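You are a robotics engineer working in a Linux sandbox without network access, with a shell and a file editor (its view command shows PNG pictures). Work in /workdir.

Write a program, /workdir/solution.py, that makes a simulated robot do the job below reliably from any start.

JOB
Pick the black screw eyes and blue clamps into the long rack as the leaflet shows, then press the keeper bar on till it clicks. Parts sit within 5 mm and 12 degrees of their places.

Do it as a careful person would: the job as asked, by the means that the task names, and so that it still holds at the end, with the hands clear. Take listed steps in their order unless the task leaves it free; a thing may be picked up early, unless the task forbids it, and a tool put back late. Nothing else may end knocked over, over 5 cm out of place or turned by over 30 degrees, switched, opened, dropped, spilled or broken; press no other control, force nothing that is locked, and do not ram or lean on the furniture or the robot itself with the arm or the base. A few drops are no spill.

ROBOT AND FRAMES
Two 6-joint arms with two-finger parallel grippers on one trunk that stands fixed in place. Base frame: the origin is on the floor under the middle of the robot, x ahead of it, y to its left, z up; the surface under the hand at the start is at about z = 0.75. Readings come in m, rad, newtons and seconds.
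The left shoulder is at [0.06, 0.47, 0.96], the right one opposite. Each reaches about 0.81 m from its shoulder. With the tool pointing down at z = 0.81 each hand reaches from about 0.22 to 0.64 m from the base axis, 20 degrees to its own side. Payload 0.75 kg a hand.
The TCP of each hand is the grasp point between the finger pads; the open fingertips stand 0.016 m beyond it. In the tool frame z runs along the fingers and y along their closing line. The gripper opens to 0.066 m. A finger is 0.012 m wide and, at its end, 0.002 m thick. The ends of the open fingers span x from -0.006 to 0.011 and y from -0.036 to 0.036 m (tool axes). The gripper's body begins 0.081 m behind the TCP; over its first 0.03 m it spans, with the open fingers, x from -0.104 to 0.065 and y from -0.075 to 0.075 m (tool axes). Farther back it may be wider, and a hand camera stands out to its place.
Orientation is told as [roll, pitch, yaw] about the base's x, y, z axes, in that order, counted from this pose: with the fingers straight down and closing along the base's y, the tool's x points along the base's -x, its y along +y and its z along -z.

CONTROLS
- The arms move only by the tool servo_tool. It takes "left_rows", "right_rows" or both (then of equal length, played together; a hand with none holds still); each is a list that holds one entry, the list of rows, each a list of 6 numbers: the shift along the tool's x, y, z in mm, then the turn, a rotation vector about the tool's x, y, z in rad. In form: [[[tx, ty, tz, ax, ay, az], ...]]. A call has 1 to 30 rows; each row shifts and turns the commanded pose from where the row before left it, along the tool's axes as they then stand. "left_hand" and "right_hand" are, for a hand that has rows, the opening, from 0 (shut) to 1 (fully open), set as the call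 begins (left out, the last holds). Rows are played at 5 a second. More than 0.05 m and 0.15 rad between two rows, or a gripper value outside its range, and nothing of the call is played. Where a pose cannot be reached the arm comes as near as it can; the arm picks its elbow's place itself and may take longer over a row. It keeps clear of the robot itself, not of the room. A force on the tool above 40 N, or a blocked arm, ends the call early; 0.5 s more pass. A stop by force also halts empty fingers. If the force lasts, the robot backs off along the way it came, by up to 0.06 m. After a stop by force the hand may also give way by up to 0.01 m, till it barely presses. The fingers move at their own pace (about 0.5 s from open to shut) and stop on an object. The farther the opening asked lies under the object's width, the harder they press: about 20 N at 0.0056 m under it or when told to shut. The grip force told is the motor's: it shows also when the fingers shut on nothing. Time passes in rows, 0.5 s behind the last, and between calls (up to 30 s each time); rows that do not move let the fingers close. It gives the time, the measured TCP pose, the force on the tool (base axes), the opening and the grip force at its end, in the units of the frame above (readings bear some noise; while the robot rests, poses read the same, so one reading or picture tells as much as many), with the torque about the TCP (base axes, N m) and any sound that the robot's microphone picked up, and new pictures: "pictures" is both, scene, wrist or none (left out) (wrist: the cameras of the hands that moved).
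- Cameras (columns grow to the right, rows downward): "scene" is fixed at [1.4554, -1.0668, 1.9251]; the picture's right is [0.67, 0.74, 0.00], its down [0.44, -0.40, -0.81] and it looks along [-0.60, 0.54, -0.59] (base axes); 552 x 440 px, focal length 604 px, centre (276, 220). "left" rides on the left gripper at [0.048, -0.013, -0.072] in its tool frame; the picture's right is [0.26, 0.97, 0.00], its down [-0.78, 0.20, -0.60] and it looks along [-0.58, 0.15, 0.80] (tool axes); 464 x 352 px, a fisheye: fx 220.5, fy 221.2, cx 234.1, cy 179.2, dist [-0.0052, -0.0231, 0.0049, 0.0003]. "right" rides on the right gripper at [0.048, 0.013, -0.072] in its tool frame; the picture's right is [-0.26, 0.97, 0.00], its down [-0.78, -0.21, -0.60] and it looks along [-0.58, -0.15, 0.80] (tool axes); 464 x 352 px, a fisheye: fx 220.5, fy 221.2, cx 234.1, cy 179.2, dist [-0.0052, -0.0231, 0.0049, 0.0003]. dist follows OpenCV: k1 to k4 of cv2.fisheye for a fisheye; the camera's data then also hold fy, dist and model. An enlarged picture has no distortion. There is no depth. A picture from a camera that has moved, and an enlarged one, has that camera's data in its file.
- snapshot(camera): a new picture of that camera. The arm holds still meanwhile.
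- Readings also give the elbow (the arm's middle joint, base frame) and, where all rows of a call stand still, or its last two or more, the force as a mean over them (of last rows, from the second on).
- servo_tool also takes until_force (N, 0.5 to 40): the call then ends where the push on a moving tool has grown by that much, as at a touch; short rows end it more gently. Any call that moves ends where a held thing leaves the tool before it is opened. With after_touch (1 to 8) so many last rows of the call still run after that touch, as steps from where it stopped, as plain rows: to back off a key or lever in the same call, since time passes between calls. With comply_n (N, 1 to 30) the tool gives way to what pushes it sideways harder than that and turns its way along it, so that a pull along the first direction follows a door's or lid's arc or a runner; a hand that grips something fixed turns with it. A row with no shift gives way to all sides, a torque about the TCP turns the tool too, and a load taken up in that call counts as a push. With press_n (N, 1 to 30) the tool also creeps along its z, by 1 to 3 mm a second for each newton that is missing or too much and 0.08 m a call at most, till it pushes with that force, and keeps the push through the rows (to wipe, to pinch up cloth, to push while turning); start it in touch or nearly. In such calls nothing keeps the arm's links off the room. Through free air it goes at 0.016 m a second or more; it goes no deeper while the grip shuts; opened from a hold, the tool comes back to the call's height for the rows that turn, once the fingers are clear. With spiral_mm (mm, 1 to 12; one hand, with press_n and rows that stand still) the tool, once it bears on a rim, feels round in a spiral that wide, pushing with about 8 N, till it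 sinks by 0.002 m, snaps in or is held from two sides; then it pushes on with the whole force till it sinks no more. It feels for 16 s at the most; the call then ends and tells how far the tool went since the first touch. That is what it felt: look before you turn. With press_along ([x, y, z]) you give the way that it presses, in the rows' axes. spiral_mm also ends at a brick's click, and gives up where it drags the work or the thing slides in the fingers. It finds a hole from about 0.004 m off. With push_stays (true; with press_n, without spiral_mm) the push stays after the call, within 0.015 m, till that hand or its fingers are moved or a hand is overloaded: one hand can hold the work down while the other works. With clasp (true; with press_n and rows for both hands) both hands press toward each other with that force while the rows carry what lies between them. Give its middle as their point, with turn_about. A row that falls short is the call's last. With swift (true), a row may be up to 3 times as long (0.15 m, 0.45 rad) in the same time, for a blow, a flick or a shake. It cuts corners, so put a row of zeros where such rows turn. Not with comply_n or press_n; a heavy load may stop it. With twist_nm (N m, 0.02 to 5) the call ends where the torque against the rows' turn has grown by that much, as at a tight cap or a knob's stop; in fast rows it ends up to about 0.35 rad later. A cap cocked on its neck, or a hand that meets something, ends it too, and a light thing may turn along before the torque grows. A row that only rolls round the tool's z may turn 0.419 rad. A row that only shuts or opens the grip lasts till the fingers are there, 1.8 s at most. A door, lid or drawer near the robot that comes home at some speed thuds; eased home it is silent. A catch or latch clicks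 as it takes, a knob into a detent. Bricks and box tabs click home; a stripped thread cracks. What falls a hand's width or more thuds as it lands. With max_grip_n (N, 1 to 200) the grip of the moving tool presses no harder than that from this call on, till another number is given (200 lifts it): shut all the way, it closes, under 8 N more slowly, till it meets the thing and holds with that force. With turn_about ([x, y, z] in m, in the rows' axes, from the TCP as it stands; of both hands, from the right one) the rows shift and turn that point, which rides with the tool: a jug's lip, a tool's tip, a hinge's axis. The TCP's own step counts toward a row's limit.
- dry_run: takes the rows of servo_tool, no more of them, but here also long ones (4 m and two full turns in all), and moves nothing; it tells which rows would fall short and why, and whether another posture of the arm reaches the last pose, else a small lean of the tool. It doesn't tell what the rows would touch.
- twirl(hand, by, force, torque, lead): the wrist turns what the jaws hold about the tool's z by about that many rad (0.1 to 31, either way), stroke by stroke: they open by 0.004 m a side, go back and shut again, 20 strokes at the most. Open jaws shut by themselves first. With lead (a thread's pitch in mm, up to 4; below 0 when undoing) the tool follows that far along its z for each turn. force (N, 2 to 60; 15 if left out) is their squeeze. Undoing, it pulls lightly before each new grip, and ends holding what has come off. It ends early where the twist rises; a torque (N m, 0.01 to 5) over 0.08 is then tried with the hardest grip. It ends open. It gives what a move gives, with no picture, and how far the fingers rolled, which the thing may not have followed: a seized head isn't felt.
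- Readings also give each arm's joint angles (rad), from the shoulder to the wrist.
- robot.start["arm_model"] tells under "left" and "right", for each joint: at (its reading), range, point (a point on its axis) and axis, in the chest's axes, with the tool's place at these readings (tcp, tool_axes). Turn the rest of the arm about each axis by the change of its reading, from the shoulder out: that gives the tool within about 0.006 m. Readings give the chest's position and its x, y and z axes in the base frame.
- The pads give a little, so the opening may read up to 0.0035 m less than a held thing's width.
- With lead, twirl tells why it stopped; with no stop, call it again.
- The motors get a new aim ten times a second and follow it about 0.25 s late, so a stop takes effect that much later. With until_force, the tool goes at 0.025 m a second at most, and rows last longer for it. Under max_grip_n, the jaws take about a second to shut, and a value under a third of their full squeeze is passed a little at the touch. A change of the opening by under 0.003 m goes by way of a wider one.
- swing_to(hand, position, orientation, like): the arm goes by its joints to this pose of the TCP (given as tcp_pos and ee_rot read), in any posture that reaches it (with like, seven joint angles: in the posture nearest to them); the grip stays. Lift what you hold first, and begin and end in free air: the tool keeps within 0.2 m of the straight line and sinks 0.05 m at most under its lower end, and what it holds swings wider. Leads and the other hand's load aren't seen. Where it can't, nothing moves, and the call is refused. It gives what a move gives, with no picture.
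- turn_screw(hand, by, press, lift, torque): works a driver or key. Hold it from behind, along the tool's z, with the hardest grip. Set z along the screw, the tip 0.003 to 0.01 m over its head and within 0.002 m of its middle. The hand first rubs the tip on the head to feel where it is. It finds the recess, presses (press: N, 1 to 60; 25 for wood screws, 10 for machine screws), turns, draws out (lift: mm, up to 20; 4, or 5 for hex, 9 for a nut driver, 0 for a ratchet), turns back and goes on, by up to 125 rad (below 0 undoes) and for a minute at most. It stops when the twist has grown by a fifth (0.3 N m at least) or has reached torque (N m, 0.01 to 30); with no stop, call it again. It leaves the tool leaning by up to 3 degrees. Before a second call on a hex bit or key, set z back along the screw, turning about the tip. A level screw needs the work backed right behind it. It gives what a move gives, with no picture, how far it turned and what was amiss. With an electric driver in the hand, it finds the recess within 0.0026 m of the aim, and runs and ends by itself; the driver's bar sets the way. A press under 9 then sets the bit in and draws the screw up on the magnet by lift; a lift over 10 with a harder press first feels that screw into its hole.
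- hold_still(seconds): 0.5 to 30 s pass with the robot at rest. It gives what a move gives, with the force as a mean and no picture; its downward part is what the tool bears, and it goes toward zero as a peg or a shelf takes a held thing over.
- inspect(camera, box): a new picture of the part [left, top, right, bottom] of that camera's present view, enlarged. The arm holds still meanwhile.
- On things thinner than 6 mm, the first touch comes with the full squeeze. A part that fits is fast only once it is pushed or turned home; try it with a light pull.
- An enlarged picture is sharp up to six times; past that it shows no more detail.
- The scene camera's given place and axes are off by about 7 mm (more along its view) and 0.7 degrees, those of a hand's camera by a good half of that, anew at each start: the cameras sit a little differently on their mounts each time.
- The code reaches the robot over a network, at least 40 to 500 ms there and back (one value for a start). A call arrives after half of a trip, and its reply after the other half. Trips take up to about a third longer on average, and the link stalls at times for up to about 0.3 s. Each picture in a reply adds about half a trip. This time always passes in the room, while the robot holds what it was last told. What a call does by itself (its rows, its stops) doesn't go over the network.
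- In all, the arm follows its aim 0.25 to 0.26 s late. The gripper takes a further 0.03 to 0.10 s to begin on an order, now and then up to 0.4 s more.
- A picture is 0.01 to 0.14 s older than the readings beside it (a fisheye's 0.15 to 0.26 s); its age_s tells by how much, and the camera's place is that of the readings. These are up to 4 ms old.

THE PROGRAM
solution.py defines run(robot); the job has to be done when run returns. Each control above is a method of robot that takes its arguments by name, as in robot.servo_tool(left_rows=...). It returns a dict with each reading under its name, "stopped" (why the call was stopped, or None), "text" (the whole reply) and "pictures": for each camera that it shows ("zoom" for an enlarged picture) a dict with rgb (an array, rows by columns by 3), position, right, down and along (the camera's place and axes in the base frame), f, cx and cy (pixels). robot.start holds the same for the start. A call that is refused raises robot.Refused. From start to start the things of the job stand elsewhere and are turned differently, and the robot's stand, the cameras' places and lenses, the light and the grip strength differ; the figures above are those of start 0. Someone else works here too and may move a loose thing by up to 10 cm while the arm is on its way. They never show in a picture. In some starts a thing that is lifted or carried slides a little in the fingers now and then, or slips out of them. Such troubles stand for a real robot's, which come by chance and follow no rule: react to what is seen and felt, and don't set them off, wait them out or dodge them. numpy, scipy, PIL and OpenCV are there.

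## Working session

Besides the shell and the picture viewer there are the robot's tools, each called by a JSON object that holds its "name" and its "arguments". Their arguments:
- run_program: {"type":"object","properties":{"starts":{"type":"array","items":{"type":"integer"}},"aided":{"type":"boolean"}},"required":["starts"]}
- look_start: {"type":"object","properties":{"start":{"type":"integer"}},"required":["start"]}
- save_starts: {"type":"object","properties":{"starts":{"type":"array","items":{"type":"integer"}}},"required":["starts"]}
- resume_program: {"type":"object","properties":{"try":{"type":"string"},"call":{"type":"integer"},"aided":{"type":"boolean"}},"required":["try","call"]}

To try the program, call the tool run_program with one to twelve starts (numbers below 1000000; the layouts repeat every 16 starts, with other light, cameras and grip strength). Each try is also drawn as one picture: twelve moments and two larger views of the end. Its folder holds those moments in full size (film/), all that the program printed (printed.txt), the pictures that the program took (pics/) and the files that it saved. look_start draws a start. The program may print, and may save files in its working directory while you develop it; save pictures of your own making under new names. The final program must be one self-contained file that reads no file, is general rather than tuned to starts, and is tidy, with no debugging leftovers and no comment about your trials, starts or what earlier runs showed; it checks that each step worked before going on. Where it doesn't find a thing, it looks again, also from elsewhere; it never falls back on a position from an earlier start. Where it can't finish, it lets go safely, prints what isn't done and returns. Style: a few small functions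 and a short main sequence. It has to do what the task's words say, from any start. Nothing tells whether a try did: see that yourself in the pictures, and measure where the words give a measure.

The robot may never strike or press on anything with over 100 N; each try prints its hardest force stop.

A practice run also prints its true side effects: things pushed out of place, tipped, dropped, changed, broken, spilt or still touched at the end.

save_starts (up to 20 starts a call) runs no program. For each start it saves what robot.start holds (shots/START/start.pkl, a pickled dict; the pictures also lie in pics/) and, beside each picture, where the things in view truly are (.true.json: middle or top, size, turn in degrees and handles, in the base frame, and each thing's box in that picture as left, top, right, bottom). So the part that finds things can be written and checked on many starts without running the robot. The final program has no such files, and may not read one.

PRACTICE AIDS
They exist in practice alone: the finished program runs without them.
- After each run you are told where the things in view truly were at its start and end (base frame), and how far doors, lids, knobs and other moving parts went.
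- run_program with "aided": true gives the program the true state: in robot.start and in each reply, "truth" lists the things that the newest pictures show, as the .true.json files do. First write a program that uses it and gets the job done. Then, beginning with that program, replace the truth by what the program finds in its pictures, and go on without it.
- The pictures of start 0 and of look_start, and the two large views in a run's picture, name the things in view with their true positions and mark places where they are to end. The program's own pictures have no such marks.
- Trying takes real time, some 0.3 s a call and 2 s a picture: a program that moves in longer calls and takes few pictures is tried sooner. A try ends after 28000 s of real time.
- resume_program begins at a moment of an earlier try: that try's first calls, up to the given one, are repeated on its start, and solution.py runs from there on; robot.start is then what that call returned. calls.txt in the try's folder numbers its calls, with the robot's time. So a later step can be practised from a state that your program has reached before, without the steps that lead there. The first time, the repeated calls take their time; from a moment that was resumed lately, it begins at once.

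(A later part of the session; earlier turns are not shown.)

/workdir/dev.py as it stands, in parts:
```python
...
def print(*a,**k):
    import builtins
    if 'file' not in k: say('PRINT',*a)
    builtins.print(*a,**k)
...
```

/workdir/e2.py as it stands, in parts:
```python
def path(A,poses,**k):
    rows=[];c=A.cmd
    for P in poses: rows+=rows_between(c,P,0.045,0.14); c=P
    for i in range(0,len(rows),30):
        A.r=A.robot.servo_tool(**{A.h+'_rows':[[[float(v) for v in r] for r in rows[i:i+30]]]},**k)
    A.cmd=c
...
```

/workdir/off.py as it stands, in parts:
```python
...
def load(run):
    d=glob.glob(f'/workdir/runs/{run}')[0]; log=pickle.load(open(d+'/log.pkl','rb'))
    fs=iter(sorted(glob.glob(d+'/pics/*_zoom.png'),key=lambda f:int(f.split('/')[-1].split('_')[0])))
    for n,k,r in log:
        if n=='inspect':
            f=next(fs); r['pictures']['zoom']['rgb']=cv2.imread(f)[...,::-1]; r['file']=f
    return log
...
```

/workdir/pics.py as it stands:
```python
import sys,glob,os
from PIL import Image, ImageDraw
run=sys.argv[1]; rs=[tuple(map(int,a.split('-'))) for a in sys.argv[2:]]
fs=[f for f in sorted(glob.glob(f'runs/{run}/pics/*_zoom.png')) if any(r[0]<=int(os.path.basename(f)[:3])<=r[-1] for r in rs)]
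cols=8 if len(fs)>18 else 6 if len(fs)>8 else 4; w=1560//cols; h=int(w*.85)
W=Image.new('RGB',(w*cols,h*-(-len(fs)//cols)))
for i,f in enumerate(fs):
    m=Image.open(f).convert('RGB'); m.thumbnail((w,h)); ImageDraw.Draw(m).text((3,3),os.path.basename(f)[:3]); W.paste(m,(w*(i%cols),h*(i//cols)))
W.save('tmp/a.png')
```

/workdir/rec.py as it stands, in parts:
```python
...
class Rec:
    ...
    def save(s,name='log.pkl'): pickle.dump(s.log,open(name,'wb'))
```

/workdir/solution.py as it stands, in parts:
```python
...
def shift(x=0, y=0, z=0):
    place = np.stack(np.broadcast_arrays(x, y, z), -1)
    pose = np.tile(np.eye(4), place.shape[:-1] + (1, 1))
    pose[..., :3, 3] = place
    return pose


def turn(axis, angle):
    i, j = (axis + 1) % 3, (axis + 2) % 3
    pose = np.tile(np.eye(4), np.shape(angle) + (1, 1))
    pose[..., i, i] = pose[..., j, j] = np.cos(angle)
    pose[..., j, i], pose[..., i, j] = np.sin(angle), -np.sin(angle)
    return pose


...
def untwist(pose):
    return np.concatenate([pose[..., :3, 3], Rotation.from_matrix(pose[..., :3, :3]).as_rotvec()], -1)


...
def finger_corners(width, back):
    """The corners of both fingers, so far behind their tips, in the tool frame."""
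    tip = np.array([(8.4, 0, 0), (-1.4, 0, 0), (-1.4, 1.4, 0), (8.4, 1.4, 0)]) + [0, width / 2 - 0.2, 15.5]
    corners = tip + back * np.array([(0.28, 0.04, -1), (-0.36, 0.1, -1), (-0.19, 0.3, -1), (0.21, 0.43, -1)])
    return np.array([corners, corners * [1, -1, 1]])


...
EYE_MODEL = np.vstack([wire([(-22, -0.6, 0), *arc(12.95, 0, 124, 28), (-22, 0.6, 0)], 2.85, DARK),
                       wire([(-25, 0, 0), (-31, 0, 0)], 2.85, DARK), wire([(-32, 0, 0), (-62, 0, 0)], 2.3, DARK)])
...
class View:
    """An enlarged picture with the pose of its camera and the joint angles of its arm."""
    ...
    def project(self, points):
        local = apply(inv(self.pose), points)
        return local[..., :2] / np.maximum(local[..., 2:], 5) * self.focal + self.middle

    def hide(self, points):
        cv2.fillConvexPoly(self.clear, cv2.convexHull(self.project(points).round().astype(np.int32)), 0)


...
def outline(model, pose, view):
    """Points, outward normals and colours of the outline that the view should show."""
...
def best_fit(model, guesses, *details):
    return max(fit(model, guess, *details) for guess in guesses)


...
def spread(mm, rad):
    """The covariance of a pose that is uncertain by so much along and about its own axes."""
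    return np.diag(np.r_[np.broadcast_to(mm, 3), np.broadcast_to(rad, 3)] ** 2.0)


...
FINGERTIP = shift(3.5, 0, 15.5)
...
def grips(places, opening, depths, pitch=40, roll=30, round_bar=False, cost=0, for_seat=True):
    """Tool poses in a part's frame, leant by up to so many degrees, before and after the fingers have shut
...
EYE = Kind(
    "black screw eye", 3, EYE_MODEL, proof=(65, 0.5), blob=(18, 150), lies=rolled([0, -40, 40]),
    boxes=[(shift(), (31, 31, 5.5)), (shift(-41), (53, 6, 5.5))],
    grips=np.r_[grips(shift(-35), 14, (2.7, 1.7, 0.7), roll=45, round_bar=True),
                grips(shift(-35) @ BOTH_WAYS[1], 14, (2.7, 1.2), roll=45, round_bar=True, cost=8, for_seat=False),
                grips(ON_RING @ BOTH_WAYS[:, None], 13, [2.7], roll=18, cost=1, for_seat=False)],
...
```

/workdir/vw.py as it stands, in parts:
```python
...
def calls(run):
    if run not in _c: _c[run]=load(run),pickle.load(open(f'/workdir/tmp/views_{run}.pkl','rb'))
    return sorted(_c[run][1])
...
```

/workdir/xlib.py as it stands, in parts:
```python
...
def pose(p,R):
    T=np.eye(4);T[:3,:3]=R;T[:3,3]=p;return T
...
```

```bash
cd /workdir && cat runs/039_start229/printed.txt; grep -v "s servo_tool$\|s inspect$" runs/039_start229/calls.txt | head; n=$(ls runs/039_start236/pics | grep zoom.png | tail -n 1 | cut -c1-3); python pics.py 039_start236 $((n-38))-$n && cp tmp/a.png tmp/a236.png; n=$(ls runs/039_start229/pics | grep zoom.png | tail -n 1 | cut -c1-3); echo $n; python pics.py 039_start229 $((n-60))-$n && cp tmp/a.png tmp/a229.png; tail -n 45 runs/039_start229/calls.txt | tr '\n' ';'
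```

```text
Setback: a black screw eye is no longer where it was.
Setback: the black screw eye is not in the fingers.
The rack is filled and the keeper bar is on.
519
432 684.8 s inspect;433 686.4 s servo_tool;434 686.5 s inspect;435 689.5 s servo_tool;436 689.6 s inspect;437 691.3 s servo_tool;438 691.4 s inspect;439 695.7 s servo_tool;440 695.9 s inspect;441 697.5 s servo_tool;442 697.6 s inspect;443 700.5 s servo_tool;444 700.7 s inspect;445 702.3 s servo_tool;446 702.5 s inspect;447 705.4 s servo_tool;448 705.6 s inspect;449 707.2 s servo_tool;450 707.3 s inspect;451 712.6 s servo_tool;452 714.8 s servo_tool;453 715.0 s inspect;454 716.6 s servo_tool;455 718.0 s servo_tool;456 719.1 s servo_tool;457 720.8 s servo_tool;458 724.0 s servo_tool;459 724.2 s inspect;460 726.6 s servo_tool;461 726.8 s inspect;462 728.3 s servo_tool;463 728.4 s inspect;464 729.9 s servo_tool;465 731.3 s servo_tool;466 732.6 s servo_tool;467 733.6 s servo_tool;468 735.1 s servo_tool;469 735.3 s inspect;470 737.7 s servo_tool;471 738.8 s servo_tool;472 740.4 s servo_tool;473 743.1 s servo_tool;474 744.4 s servo_tool;475 745.4 s servo_tool;476 750.7 s servo_tool;
```

View /workdir/tmp/a236.png

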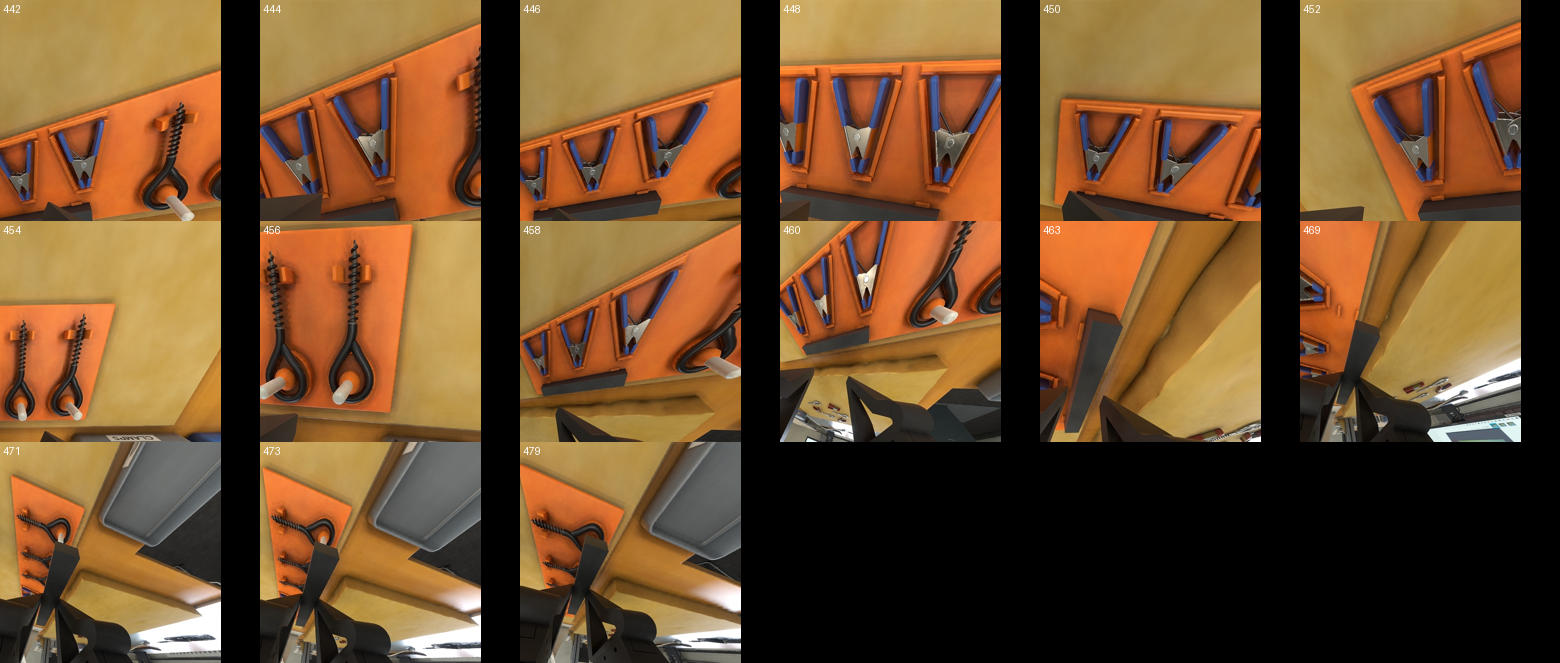

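View /workdir/tmp/a229.png

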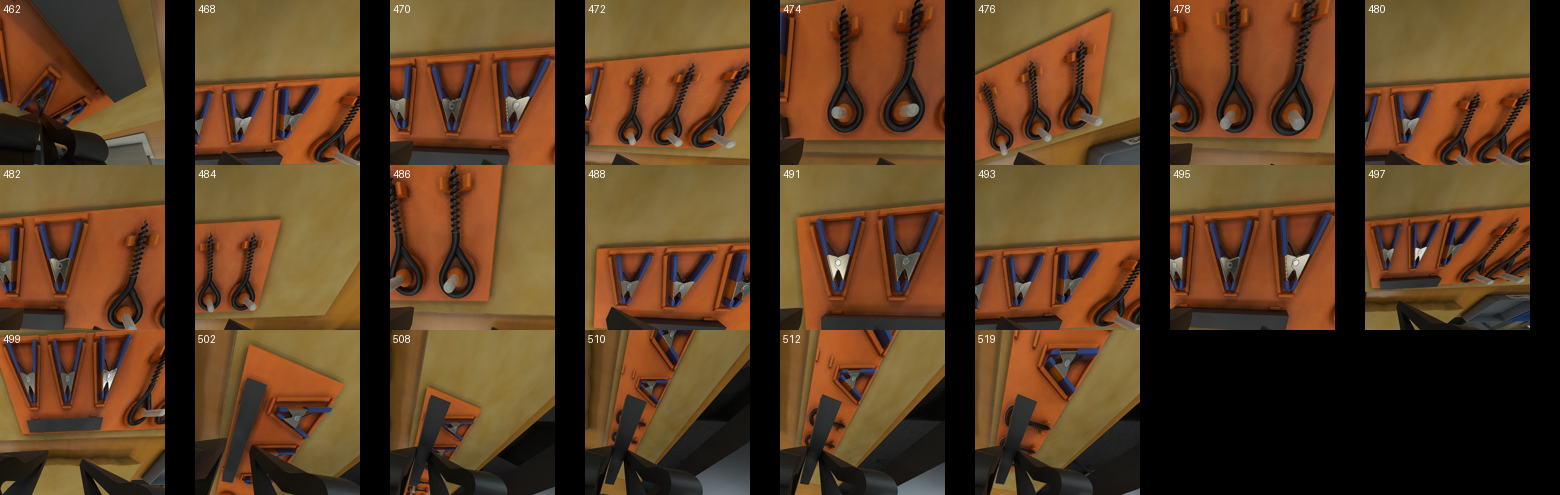

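```bash
cd /workdir && cmp solution.py bak/solution_038.py && printf 'def run(robot):\n    print(robot.start.get("stopped"), "|", robot.start.get("heard"), "|", str(robot.start.get("text"))[:700])\n' > solution.py && python -c "import solution" && echo ok
```

```text
ok
```

{"name": "resume_program", "arguments": {"try": "039_start229", "call": 470}}

```text
start 229: the program ran to its end; ended at 738 s after 0 calls; force stops 1, the hardest at 40 N; side effects: pick keeper is still touched; picture: runs/040_start229/film.png
truly, at the start (base frame, m): peg rack middle [0.427, 0.17, 0.789], turned -88.0 degrees; black screw eye middle [0.31, 0.431, 0.764], turned 106.0 degrees; black screw eye middle [0.301, 0.307, 0.764], turned -67.0 degrees; black screw eye middle [0.282, 0.059, 0.764], turned -47.0 degrees; blue spring clamp middle [0.412, -0.031, 0.767], turned 22.0 degrees; blue spring clamp middle [0.292, -0.043, 0.767], turned 5.0 degrees; blue spring clamp middle [0.343, -0.098, 0.767], turned 150.0 degrees; keeper bar middle [0.465, 0.091, 0.775], turned -88.0 degrees; clamp lever middle [0.35, -0.083, 0.767], turned to -0.0 degrees (shut 0.0, open 27.0); clamp lever middle [0.294, -0.059, 0.767], turned to -0.0 degrees (shut 0.0, open 27.0); clamp lever middle [0.418, -0.045, 0.767], turned to -0.0 degrees (shut 0.0, open 27.0); test pad middle [0.379, 0.169, 0.755], turned -88.0 degrees; rack leaflet middle [0.373, -0.385, 0.883], turned -91.0 degrees; clamp tray middle [0.562, 0.41, 0.766], turned -90.0 degrees; screw eye middle [0.696, -0.067, 0.793], turned -75.0 degrees; spring clamp middle [0.697, 0.04, 0.796], turned 60.0 degrees
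truly, at the end (base frame, m): peg rack middle [0.424, 0.167, 0.789], turned -88.0 degrees; black screw eye middle [0.423, 0.302, 0.778], turned -177.0 degrees; black screw eye middle [0.422, 0.256, 0.778], turned -178.0 degrees; black screw eye middle [0.424, 0.209, 0.778], turned -177.0 degrees; blue spring clamp middle [0.406, 0.154, 0.773], turned 2.0 degrees; blue spring clamp middle [0.409, 0.047, 0.773], turned 2.0 degrees; blue spring clamp middle [0.408, 0.1, 0.773], turned 2.0 degrees; keeper bar middle [0.447, 0.256, 0.815], turned -88.0 degrees; test pad middle [0.379, 0.169, 0.755], turned -88.0 degrees; clamp lever middle [0.407, 0.138, 0.773], turned to -0.0 degrees (shut 0.0, open 27.0); clamp lever middle [0.41, 0.084, 0.773], turned to -0.0 degrees (shut 0.0, open 27.0); clamp tray middle [0.562, 0.41, 0.766], turned -90.0 degrees; clamp lever middle [0.41, 0.031, 0.773], turned to -0.0 degrees (shut 0.0, open 27.0); rack leaflet middle [0.373, -0.385, 0.883], turned -91.0 degrees; eye tray middle [0.562, 0.565, 0.766], turned -90.0 degrees; foam pad middle [0.735, 0.008, 0.77]
truly, parts that move: clamp lever turns from 0 (shut) to 27 (open) degrees: -0 at the start, -0 to -0 on the way, -0 at the end; clamp lever turns from 0 (shut) to 27 (open) degrees: -0 at the start, -0 to -0 on the way, -0 at the end; clamp lever turns from 0 (shut) to 27 (open) degrees: -0 at the start, -0 to -0 on the way, -0 at the end; clamp lever turns from 0 (shut) to 27 (open) degrees: -0 at the start, -0 to -0 on the way, -0 at the end; clamp lever turns from 0 (shut) to 27 (open) degrees: -0 at the start, -0 to -0 on the way, -0 at the end; clamp lever turns from 0 (shut) to 27 (open) degrees: -0 at the start, -0 to -0 on the way, -0 at the end; clamp lever turns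 from 0 (shut) to 27 (open) degrees: -0 at the start, -0 to -0 on the way, -0 at the end; clamp lever turns from 0 (shut) to 27 (open) degrees: -0 at the start, -0 to -0 on the way, -0 at the end
None | snap | time: 737.7
left_tcp_pos: [0.4478, 0.2509, 0.8242]
left_ee_rot: [-0.019, -0.037, 1.538]
left_contact_force: [1.9, -2.1, 6.5]
left_mean force: [1.09, -1.9, 6.83]
left_wrist_torque: [0.02, 0.01, 0.03]
left_gripper_width: 0.0171
left_grasp_force: 32.8
left_joint angles: [0.532, 0.508, 0.0, 1.665, -0.049, 0.97, 2.098]
left_elbow: [0.231, 0.3676, 1.1928]
right_tcp_pos: [0.2525, -0.3702, 1.1203]
right_ee_rot: [0.005, 0.029, 0.264]
right_contact_force: [0.1, 0.2, 0.9]
right_mean force: [0.19, -0.1, -0.06]
right_wrist_torque: [-0.03, -0.02, -0.01]
right_gripper_width: 0.0452
right_grasp_force: 0.1
right_joint angles: [0.468, -0.429, 0.0, 1.791, 0.012, 1.81, 0.206]
right_elbow: [-0.0034, -0.5036, 1.2
```

```bash
cd /workdir && cp bak/solution_038.py solution.py && python - <<'E'
import glob,os
L=[l.split() for l in open('runs/039_start229/calls.txt') if l[0].isdigit()]
Z=sorted(os.path.basename(f)[:3] for f in glob.glob('runs/039_start229/pics/*_zoom.png'))
t=0;k=0;out=[]
for n,tt,_,name in L:
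    tt=float(tt)
    if name=='inspect': out.append(f'[c{n}=p{Z[k]}]');k+=1
    else: out.append(f'{tt-t:.1f}')
    t=tt
print(' '.join(out[55:]))
E
python pics.py 039_start229 66-300
```

```text
2.1 [c57=p071] [c58=p072] [c59=p073] [c60=p074] 3.6 [c62=p077] [c63=p078] [c64=p079] 2.1 [c66=p082] [c67=p083] [c68=p084] 3.5 3.3 [c71=p088] [c72=p089] [c73=p090] [c74=p091] [c75=p092] [c76=p093] 2.4 [c78=p095] [c79=p097] 4.7 6.7 1.9 [c83=p102] 1.7 [c85=p104] 3.8 1.8 [c88=p108] 1.4 1.3 1.6 1.1 1.7 3.2 [c95=p116] 4.7 [c97=p119] 1.5 [c99=p121] 1.5 2.6 1.3 [c103=p125] 1.2 1.7 2.7 5.5 [c108=p132] 1.6 [c110=p134] 3.3 [c112=p136] 1.6 [c114=p138] 3.8 1.8 [c117=p142] 1.4 1.5 1.6 3.3 [c122=p148] 4.3 [c124=p150] 1.2 [c126=p152] 1.5 2.7 1.2 1.7 [c131=p158] 1.2 1.7 2.6 5.6 [c136=p164] 1.7 [c138=p166] 3.5 [c140=p168] 1.7 [c142=p170] 5.5 2.3 1.4 [c146=p175] 1.7 1.5 1.1 0.9 3.2 [c152=p182] 6.9 2.6 [c155=p185] [c156=p186] 1.4 [c158=p188] [c159=p189] 1.4 2.7 1.2 1.1 1.7 [c165=p196] 1.3 1.7 2.6 5.7 [c170=p202] 1.7 [c172=p204] 2.1 1.1 2.9 [c176=p208] [c177=p209] 2.3 [c179=p211] [c180=p212] [c181=p213] 2.5 [c183=p216] [c184=p217] [c185=p218] [c186=p219] [c187=p220] [c188=p221] 3.7 [c190=p223] [c191=p224] [c192=p225] 2.2 [c194=p227] [c195=p228] [c196=p229] 3.5 3.1 [c199=p233] [c200=p234] 2.4 [c202=p236] [c203=p237] 4.2 5.2 [c206=p240] 1.7 [c208=p242] 5.6 2.3 [c211=p246] 1.3 1.5 1.8 1.1 1.7 3.2 1.3 1.1 1.6 2.7 1.1 4.7 [c224=p260] [c225=p261] 2.0 [c227=p263] [c228=p264] [c229=p265] [c230=p266] [c231=p267] [c232=p268] 2.0 [c234=p270] [c235=p271] [c236=p272] [c237=p273] [c238=p275] [c239=p276] 2.9 [c241=p278] [c242=p279] [c243=p280] 2.2 [c245=p282] [c246=p283] [c247=p284] 3.3 3.3 [c250=p287] [c251=p288] [c252=p289] [c253=p290] [c254=p291] 2.1 [c256=p294] [c257=p295] [c258=p296] [c259=p297] 5.0 5.1 [c262=p300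] 1.6 1.4 1.1 [c266=p304] 5.1 1.8 [c269=p308] 1.3 1.5 1.1 1.6 3.3 [c275=p314] 2.4 3.5 1.0 [c279=p318] 2.8 1.3 1.0 1.5 2.9 3.1 [c286=p326] 1.8 [c288=p328] 2.9 [c290=p330] 1.6 [c292=p332] 6.1 2.0 [c295=p336] 1.4 1.4 1.7 3.3 [c300=p341] 3.7 [c302=p343] 1.5 [c304=p345] 1.5 2.5 1.2 [c308=p349] 1.3 1.7 2.6 5.6 [c313=p355] 1.7 [c315=p357] 5.0 [c317=p359] 1.6 [c319=p361] 9.0 2.3 [c322=p365] 1.3 1.5 1.3 1.6 3.3 [c328=p371] 2.6 [c330=p373] 1.5 [c332=p375] 1.5 1.4 1.3 [c336=p379] 1.2 1.7 2.7 5.9 [c341=p385] 1.7 [c343=p387] 4.3 [c345=p389] 1.6 1.8 1.1 [c349=p393] 3.6 4.4 1.1 2.1 [c354=p398] 1.4 1.5 1.6 3.3 [c359=p404] 2.2 [c361=p406] 1.4 [c363=p408] 1.4 1.7 1.3 [c367=p412] 2.7 2.0 1.1 1.3 [c372=p417] 1.3 1.6 2.9 5.1 [c377=p422] 1.6 [c379=p424] 8.4 1.5 1.5 3.7 1.9 [c385=p431] 1.8 1.5 1.1 [c389=p435] 5.9 3.9 1.1 6.7 3.2 [c395=p442] 2.0 [c397=p444] 3.1 2.3 [c400=p447] 1.3 1.5 1.7 3.4 [c405=p452] 1.9 5.3 1.0 [c409=p456] 1.5 [c411=p458] 1.7 1.4 1.3 [c415=p462] 1.3 1.6 2.9 5.1 [c420=p468] 1.6 [c422=p470] 3.0 [c424=p472] 1.7 [c426=p474] 2.7 [c428=p476] 1.7 [c430=p478] 3.4 [c432=p480] 1.6 [c434=p482] 3.0 [c436=p484] 1.7 [c438=p486] 4.3 [c440=p488] 1.6 [c442=p491] 2.9 [c444=p493] 1.6 [c446=p495] 2.9 [c448=p497] 1.6 [c450=p499] 5.3 2.2 [c453=p502] 1.6 1.4 1.1 1.7 3.2 [c459=p508] 2.4 [c461=p510] 1.5 [c463=p512] 1.5 1.4 1.3 1.0 1.5 [c469=p519] 2.4 1.1 1.6 2.7 1.3 1.0 5.3
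```

View /workdir/tmp/a.png

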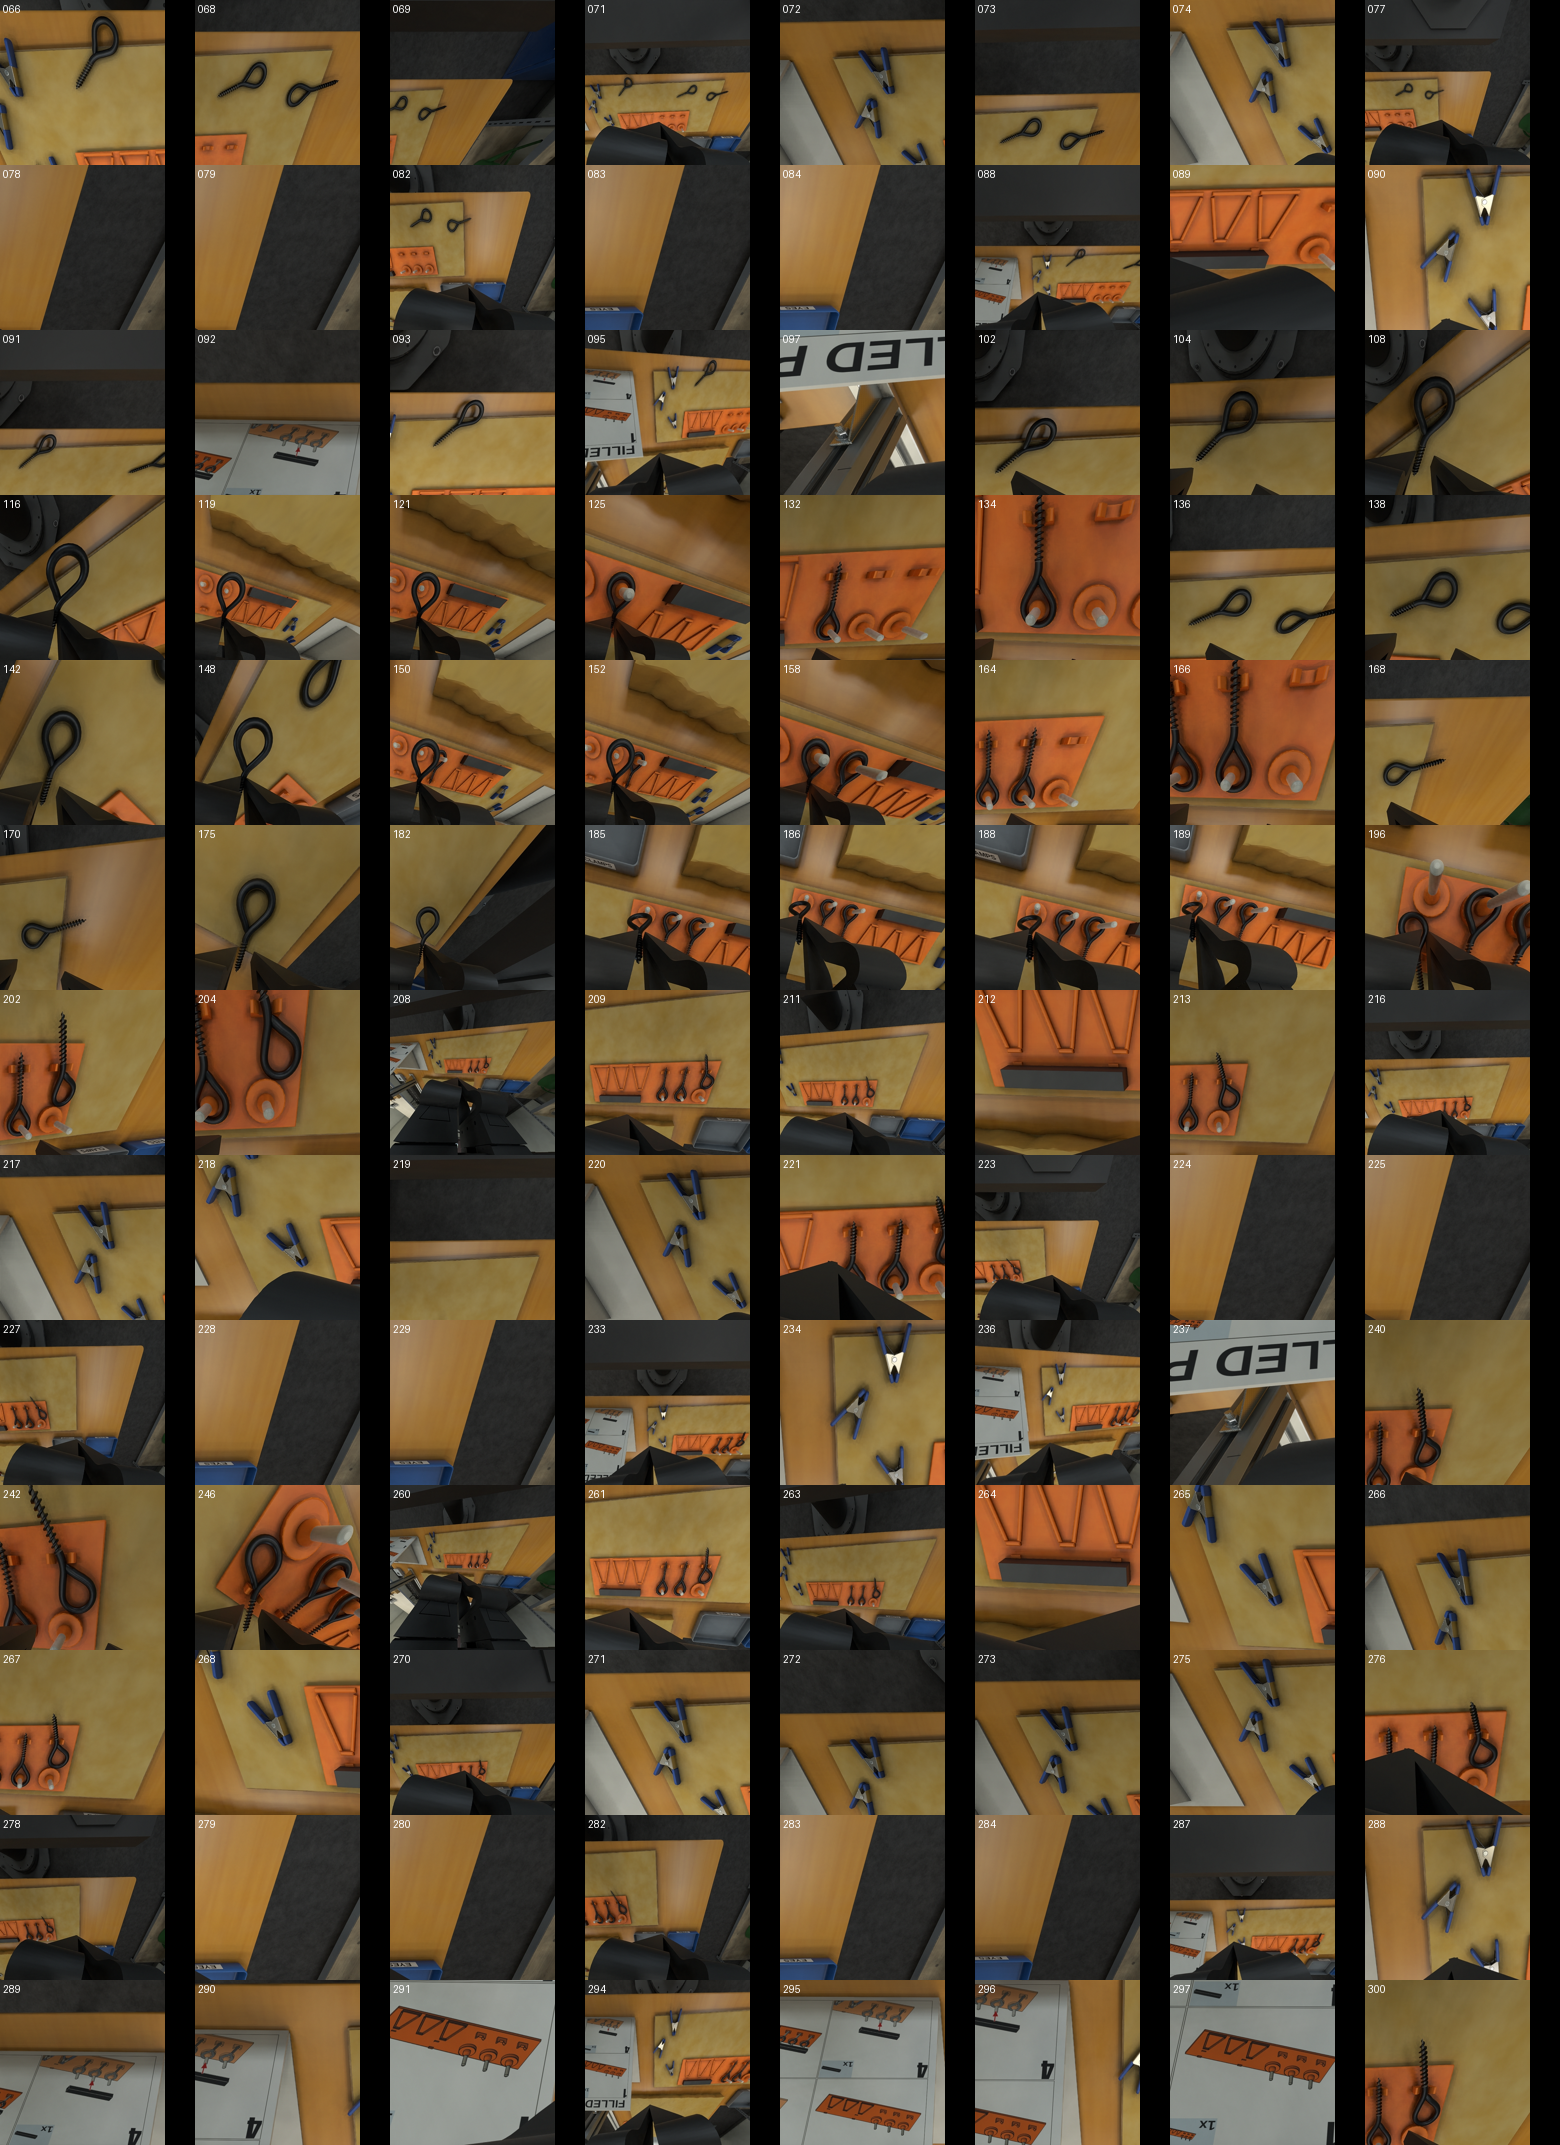

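```bash
cd /workdir && cat > an65.py <<'E'
import glob,os,re
from PIL import Image, ImageDraw
hits=[]
for d in sorted(glob.glob('runs/03[23589]_*')):
    L=[l.split() for l in open(d+'/calls.txt') if l[0].isdigit()]
    Z=sorted(glob.glob(d+'/pics/*_zoom.png'))
    s=''.join('i' if l[3]=='inspect' else 's' for l in L)
    T=[float(l[1]) for l in L]
    if len(Z)!=s.count('i'): print('skip',d,len(Z),s.count('i')); continue
    for m in re.finditer(r'(?=(s(ii?)s(ii)sss+i))',s):
        a=m.start()+1+len(m.group(2))
        if T[a]-T[a-1]<1.95 and T[a+3]-T[a+2]<2.2:
            k=s[:a].count('i')
            hits.append((d[5:],len(m.group(2)),Z[k])); 
print(len(hits),[(h[0],h[1],h[2][-12:-9]) for h in hits])
cols=6;w=260;h=220
W=Image.new('RGB',(w*cols,h*-(-len(hits)//cols)))
for i,(d,n,f) in enumerate(hits):
    m=Image.open(f).convert('RGB'); m.thumbnail((w,h)); ImageDraw.Draw(m).text((3,3),f'{d} {n} {f[-12:-9]}'); W.paste(m,(w*(i%cols),h*(i//cols)))
W.save('tmp/a.png')
E
python an65.py; printf 'def run(robot):\n    print(robot.start.get("stopped"), "|", robot.start.get("heard"), "|", str(robot.start.get("text"))[:300])\n' > solution.py
```

```text
1 [('039_start229', 2, '188')]
```

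View /workdir/tmp/a.png

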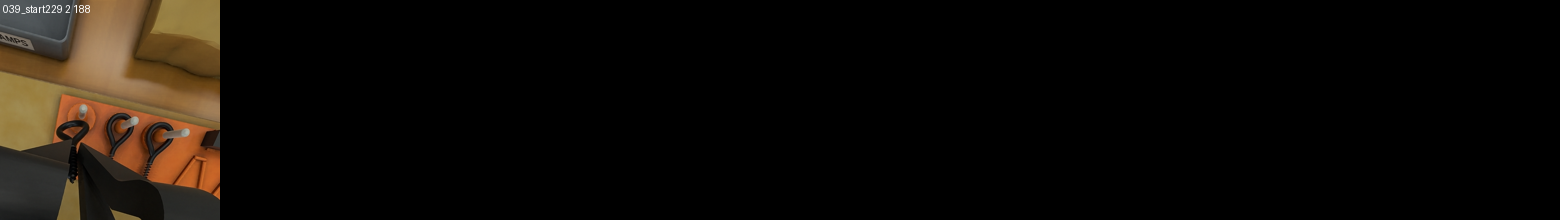

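{"name": "resume_program", "arguments": {"try": "039_start229", "call": 164}}

```text
start 229: the program ran to its end; ended at 260 s after 0 calls; force stops 1, the hardest at 40 N; side effects: test eye is still touched; picture: runs/041_start229/film.png
truly, at the start (base frame, m): peg rack middle [0.427, 0.17, 0.789], turned -88.0 degrees; black screw eye middle [0.31, 0.431, 0.764], turned 106.0 degrees; black screw eye middle [0.301, 0.307, 0.764], turned -67.0 degrees; black screw eye middle [0.282, 0.059, 0.764], turned -47.0 degrees; blue spring clamp middle [0.412, -0.031, 0.767], turned 22.0 degrees; blue spring clamp middle [0.292, -0.043, 0.767], turned 5.0 degrees; blue spring clamp middle [0.343, -0.098, 0.767], turned 150.0 degrees; keeper bar middle [0.465, 0.091, 0.775], turned -88.0 degrees; clamp lever middle [0.35, -0.083, 0.767], turned to -0.0 degrees (shut 0.0, open 27.0); clamp lever middle [0.294, -0.059, 0.767], turned to -0.0 degrees (shut 0.0, open 27.0); clamp lever middle [0.418, -0.045, 0.767], turned to -0.0 degrees (shut 0.0, open 27.0); test pad middle [0.379, 0.169, 0.755], turned -88.0 degrees; rack leaflet middle [0.373, -0.385, 0.883], turned -91.0 degrees; clamp tray middle [0.562, 0.41, 0.766], turned -90.0 degrees; screw eye middle [0.696, -0.067, 0.793], turned -75.0 degrees; spring clamp middle [0.697, 0.04, 0.796], turned 60.0 degrees
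truly, at the end (base frame, m): peg rack middle [0.427, 0.17, 0.789], turned -88.0 degrees; black screw eye middle [0.395, 0.306, 0.779], turned -160.0 degrees; black screw eye middle [0.425, 0.259, 0.778], turned -179.0 degrees; black screw eye middle [0.426, 0.212, 0.778], turned -179.0 degrees; blue spring clamp middle [0.412, -0.031, 0.767], turned 22.0 degrees; blue spring clamp middle [0.292, -0.043, 0.767], turned 5.0 degrees; blue spring clamp middle [0.343, -0.098, 0.767], turned 150.0 degrees; keeper bar middle [0.465, 0.091, 0.775], turned -88.0 degrees; test pad middle [0.379, 0.169, 0.755], turned -88.0 degrees; clamp tray middle [0.562, 0.41, 0.766], turned -90.0 degrees; eye tray middle [0.562, 0.565, 0.766], turned -90.0 degrees; rack leaflet middle [0.373, -0.385, 0.883], turned -91.0 degrees; clamp lever middle [0.418, -0.045, 0.767], turned to -0.0 degrees (shut 0.0, open 27.0); clamp lever middle [0.294, -0.059, 0.767], turned to -0.0 degrees (shut 0.0, open 27.0); clamp lever middle [0.35, -0.083, 0.767], turned to -0.0 degrees (shut 0.0, open 27.0); foam pad middle [0.735, 0.008, 0.77]
truly, parts that move: clamp lever turns from 0 (shut) to 27 (open) degrees: -0 at the start, -0 to -0 on the way, -0 at the end; clamp lever turns from 0 (shut) to 27 (open) degrees: -0 at the start, -0 to -0 on the way, -0 at the end; clamp lever turns from 0 (shut) to 27 (open) degrees: -0 at the start, -0 to -0 on the way, -0 at the end; clamp lever turns from 0 (shut) to 27 (open) degrees: -0 at the start, -0 to -0 on the way, -0 at the end; clamp lever turns from 0 (shut) to 27 (open) degrees: -0 at the start, -0 to -0 on the way, -0 at the end
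None | None | time: 259.5
left_tcp_pos: [0.4082, 0.2953, 0.792]
left_ee_rot: [-0.208, 0.415, 2.997]
left_contact_force: [1.9, -1.6, 4.5]
left_wrist_torque: [0.1, 0.02, 0.0]
left_gripper_width: 0.0066
left_grasp_force: 0.8
left_joint angles: [0.658, 0.37, 0.0, 2.171, -0.887, 0.503, -1.815]
left_elbow: [0.1876, 0.3
```

```bash
cd /workdir && cp bak/solution_038.py solution.py && wc -l solution.py
```

```text
1222 solution.py
```

```bash
cd /workdir && cat runs/039_start229/pics/185_zoom.json | head -c 900; echo; ls runs/039_start229/pics | head -8; cat > an66.py <<'E'
import json,time,numpy as np,cv2
from PIL import Image
from solution import *
d='runs/039_start229/pics/'
mount=shift(48,-13,-72); mount[:3,:3]=Rotation.from_matrix(np.c_[[.26,.97,0],[-.78,.2,-.6],[-.58,.15,.8]]).as_matrix()
def view(n):
    p=json.load(open(d+f'{n}_zoom.json')); p['rgb']=np.array(Image.open(d+f'{n}_zoom.png').convert('RGB'))
    v=View(p,mount)
    for finger in np.concatenate([finger_corners(4, back) for back in (-1.5, 80)], 1): v.hide(finger)
    return v,p['rgb']
g=EYE.grips[EYE.grips['for_seat']]; hold=inv(g['shut'][g['cost'].argmin()])
v,_=view(182)
f=best_fit(EYE_MODEL,inv(g['shut'][::3]),[v],spread([5,2,3],.1),7); hold=f.pose; print('lift',f.matched,f.share)
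ims=[]
for n in (182,185,188):
    v,rgb=view(n)
    for top,cnt in((.6,7),(1.4,15)):
        t=time.process_time()
        f=best_fit(EYE_MODEL,FINGERTIP@turn(Y,np.linspace(-top,top,cnt))@inv(FINGERTIP)@hold,[v],spread([5,2,3],.1),7)
        print(n,top,round(f.matched),round(f.share,2),untwist(f.pose@inv(hold))[3:].round(2),round(time.process_time()-t,2))
    for x,y in v.project(outline(EYE_MODEL,f.pose,v)[0]): cv2.circle(rgb,(int(x),int(y)),1,(0,255,0),-1)
    ims.append(cv2.resize(rgb,(int(rgb.shape[1]*420/rgb.shape[0]),420)))
Image.fromarray(np.hstack(ims)).save('tmp/a.png')
E
OMP_NUM_THREADS=1 python an66.py
```

```text
{"position": [0.4213, 0.2949, 0.9732], "right": [0.1935, -0.9765, -0.0946], "down": [-0.9583, -0.2088, 0.1954], "along": [-0.2106, 0.0529, -0.9762], "f": 278.1, "cx": 145.9, "cy": 372.1, "age_s": 0.197}
000_left.json
000_left.png
000_right.json
000_right.png
000_scene.json
000_scene.png
009_zoom.json
009_zoom.png
lift 92.0 0.9292929292929293
182 0.6 91 0.92 [ 0.02 -0.02  0.01] 0.06
182 1.4 91 0.92 [ 0.02 -0.02  0.01] 0.11
185 0.6 18 0.2 [ 0.14 -0.52  0.02] 0.06
185 1.4 80 0.92 [-0.09 -0.98 -0.13] 0.13
188 0.6 13 0.12 [ 0.16 -0.69 -0.21] 0.07
188 1.4 74 0.89 [-0.12 -1.05 -0.17] 0.13
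```

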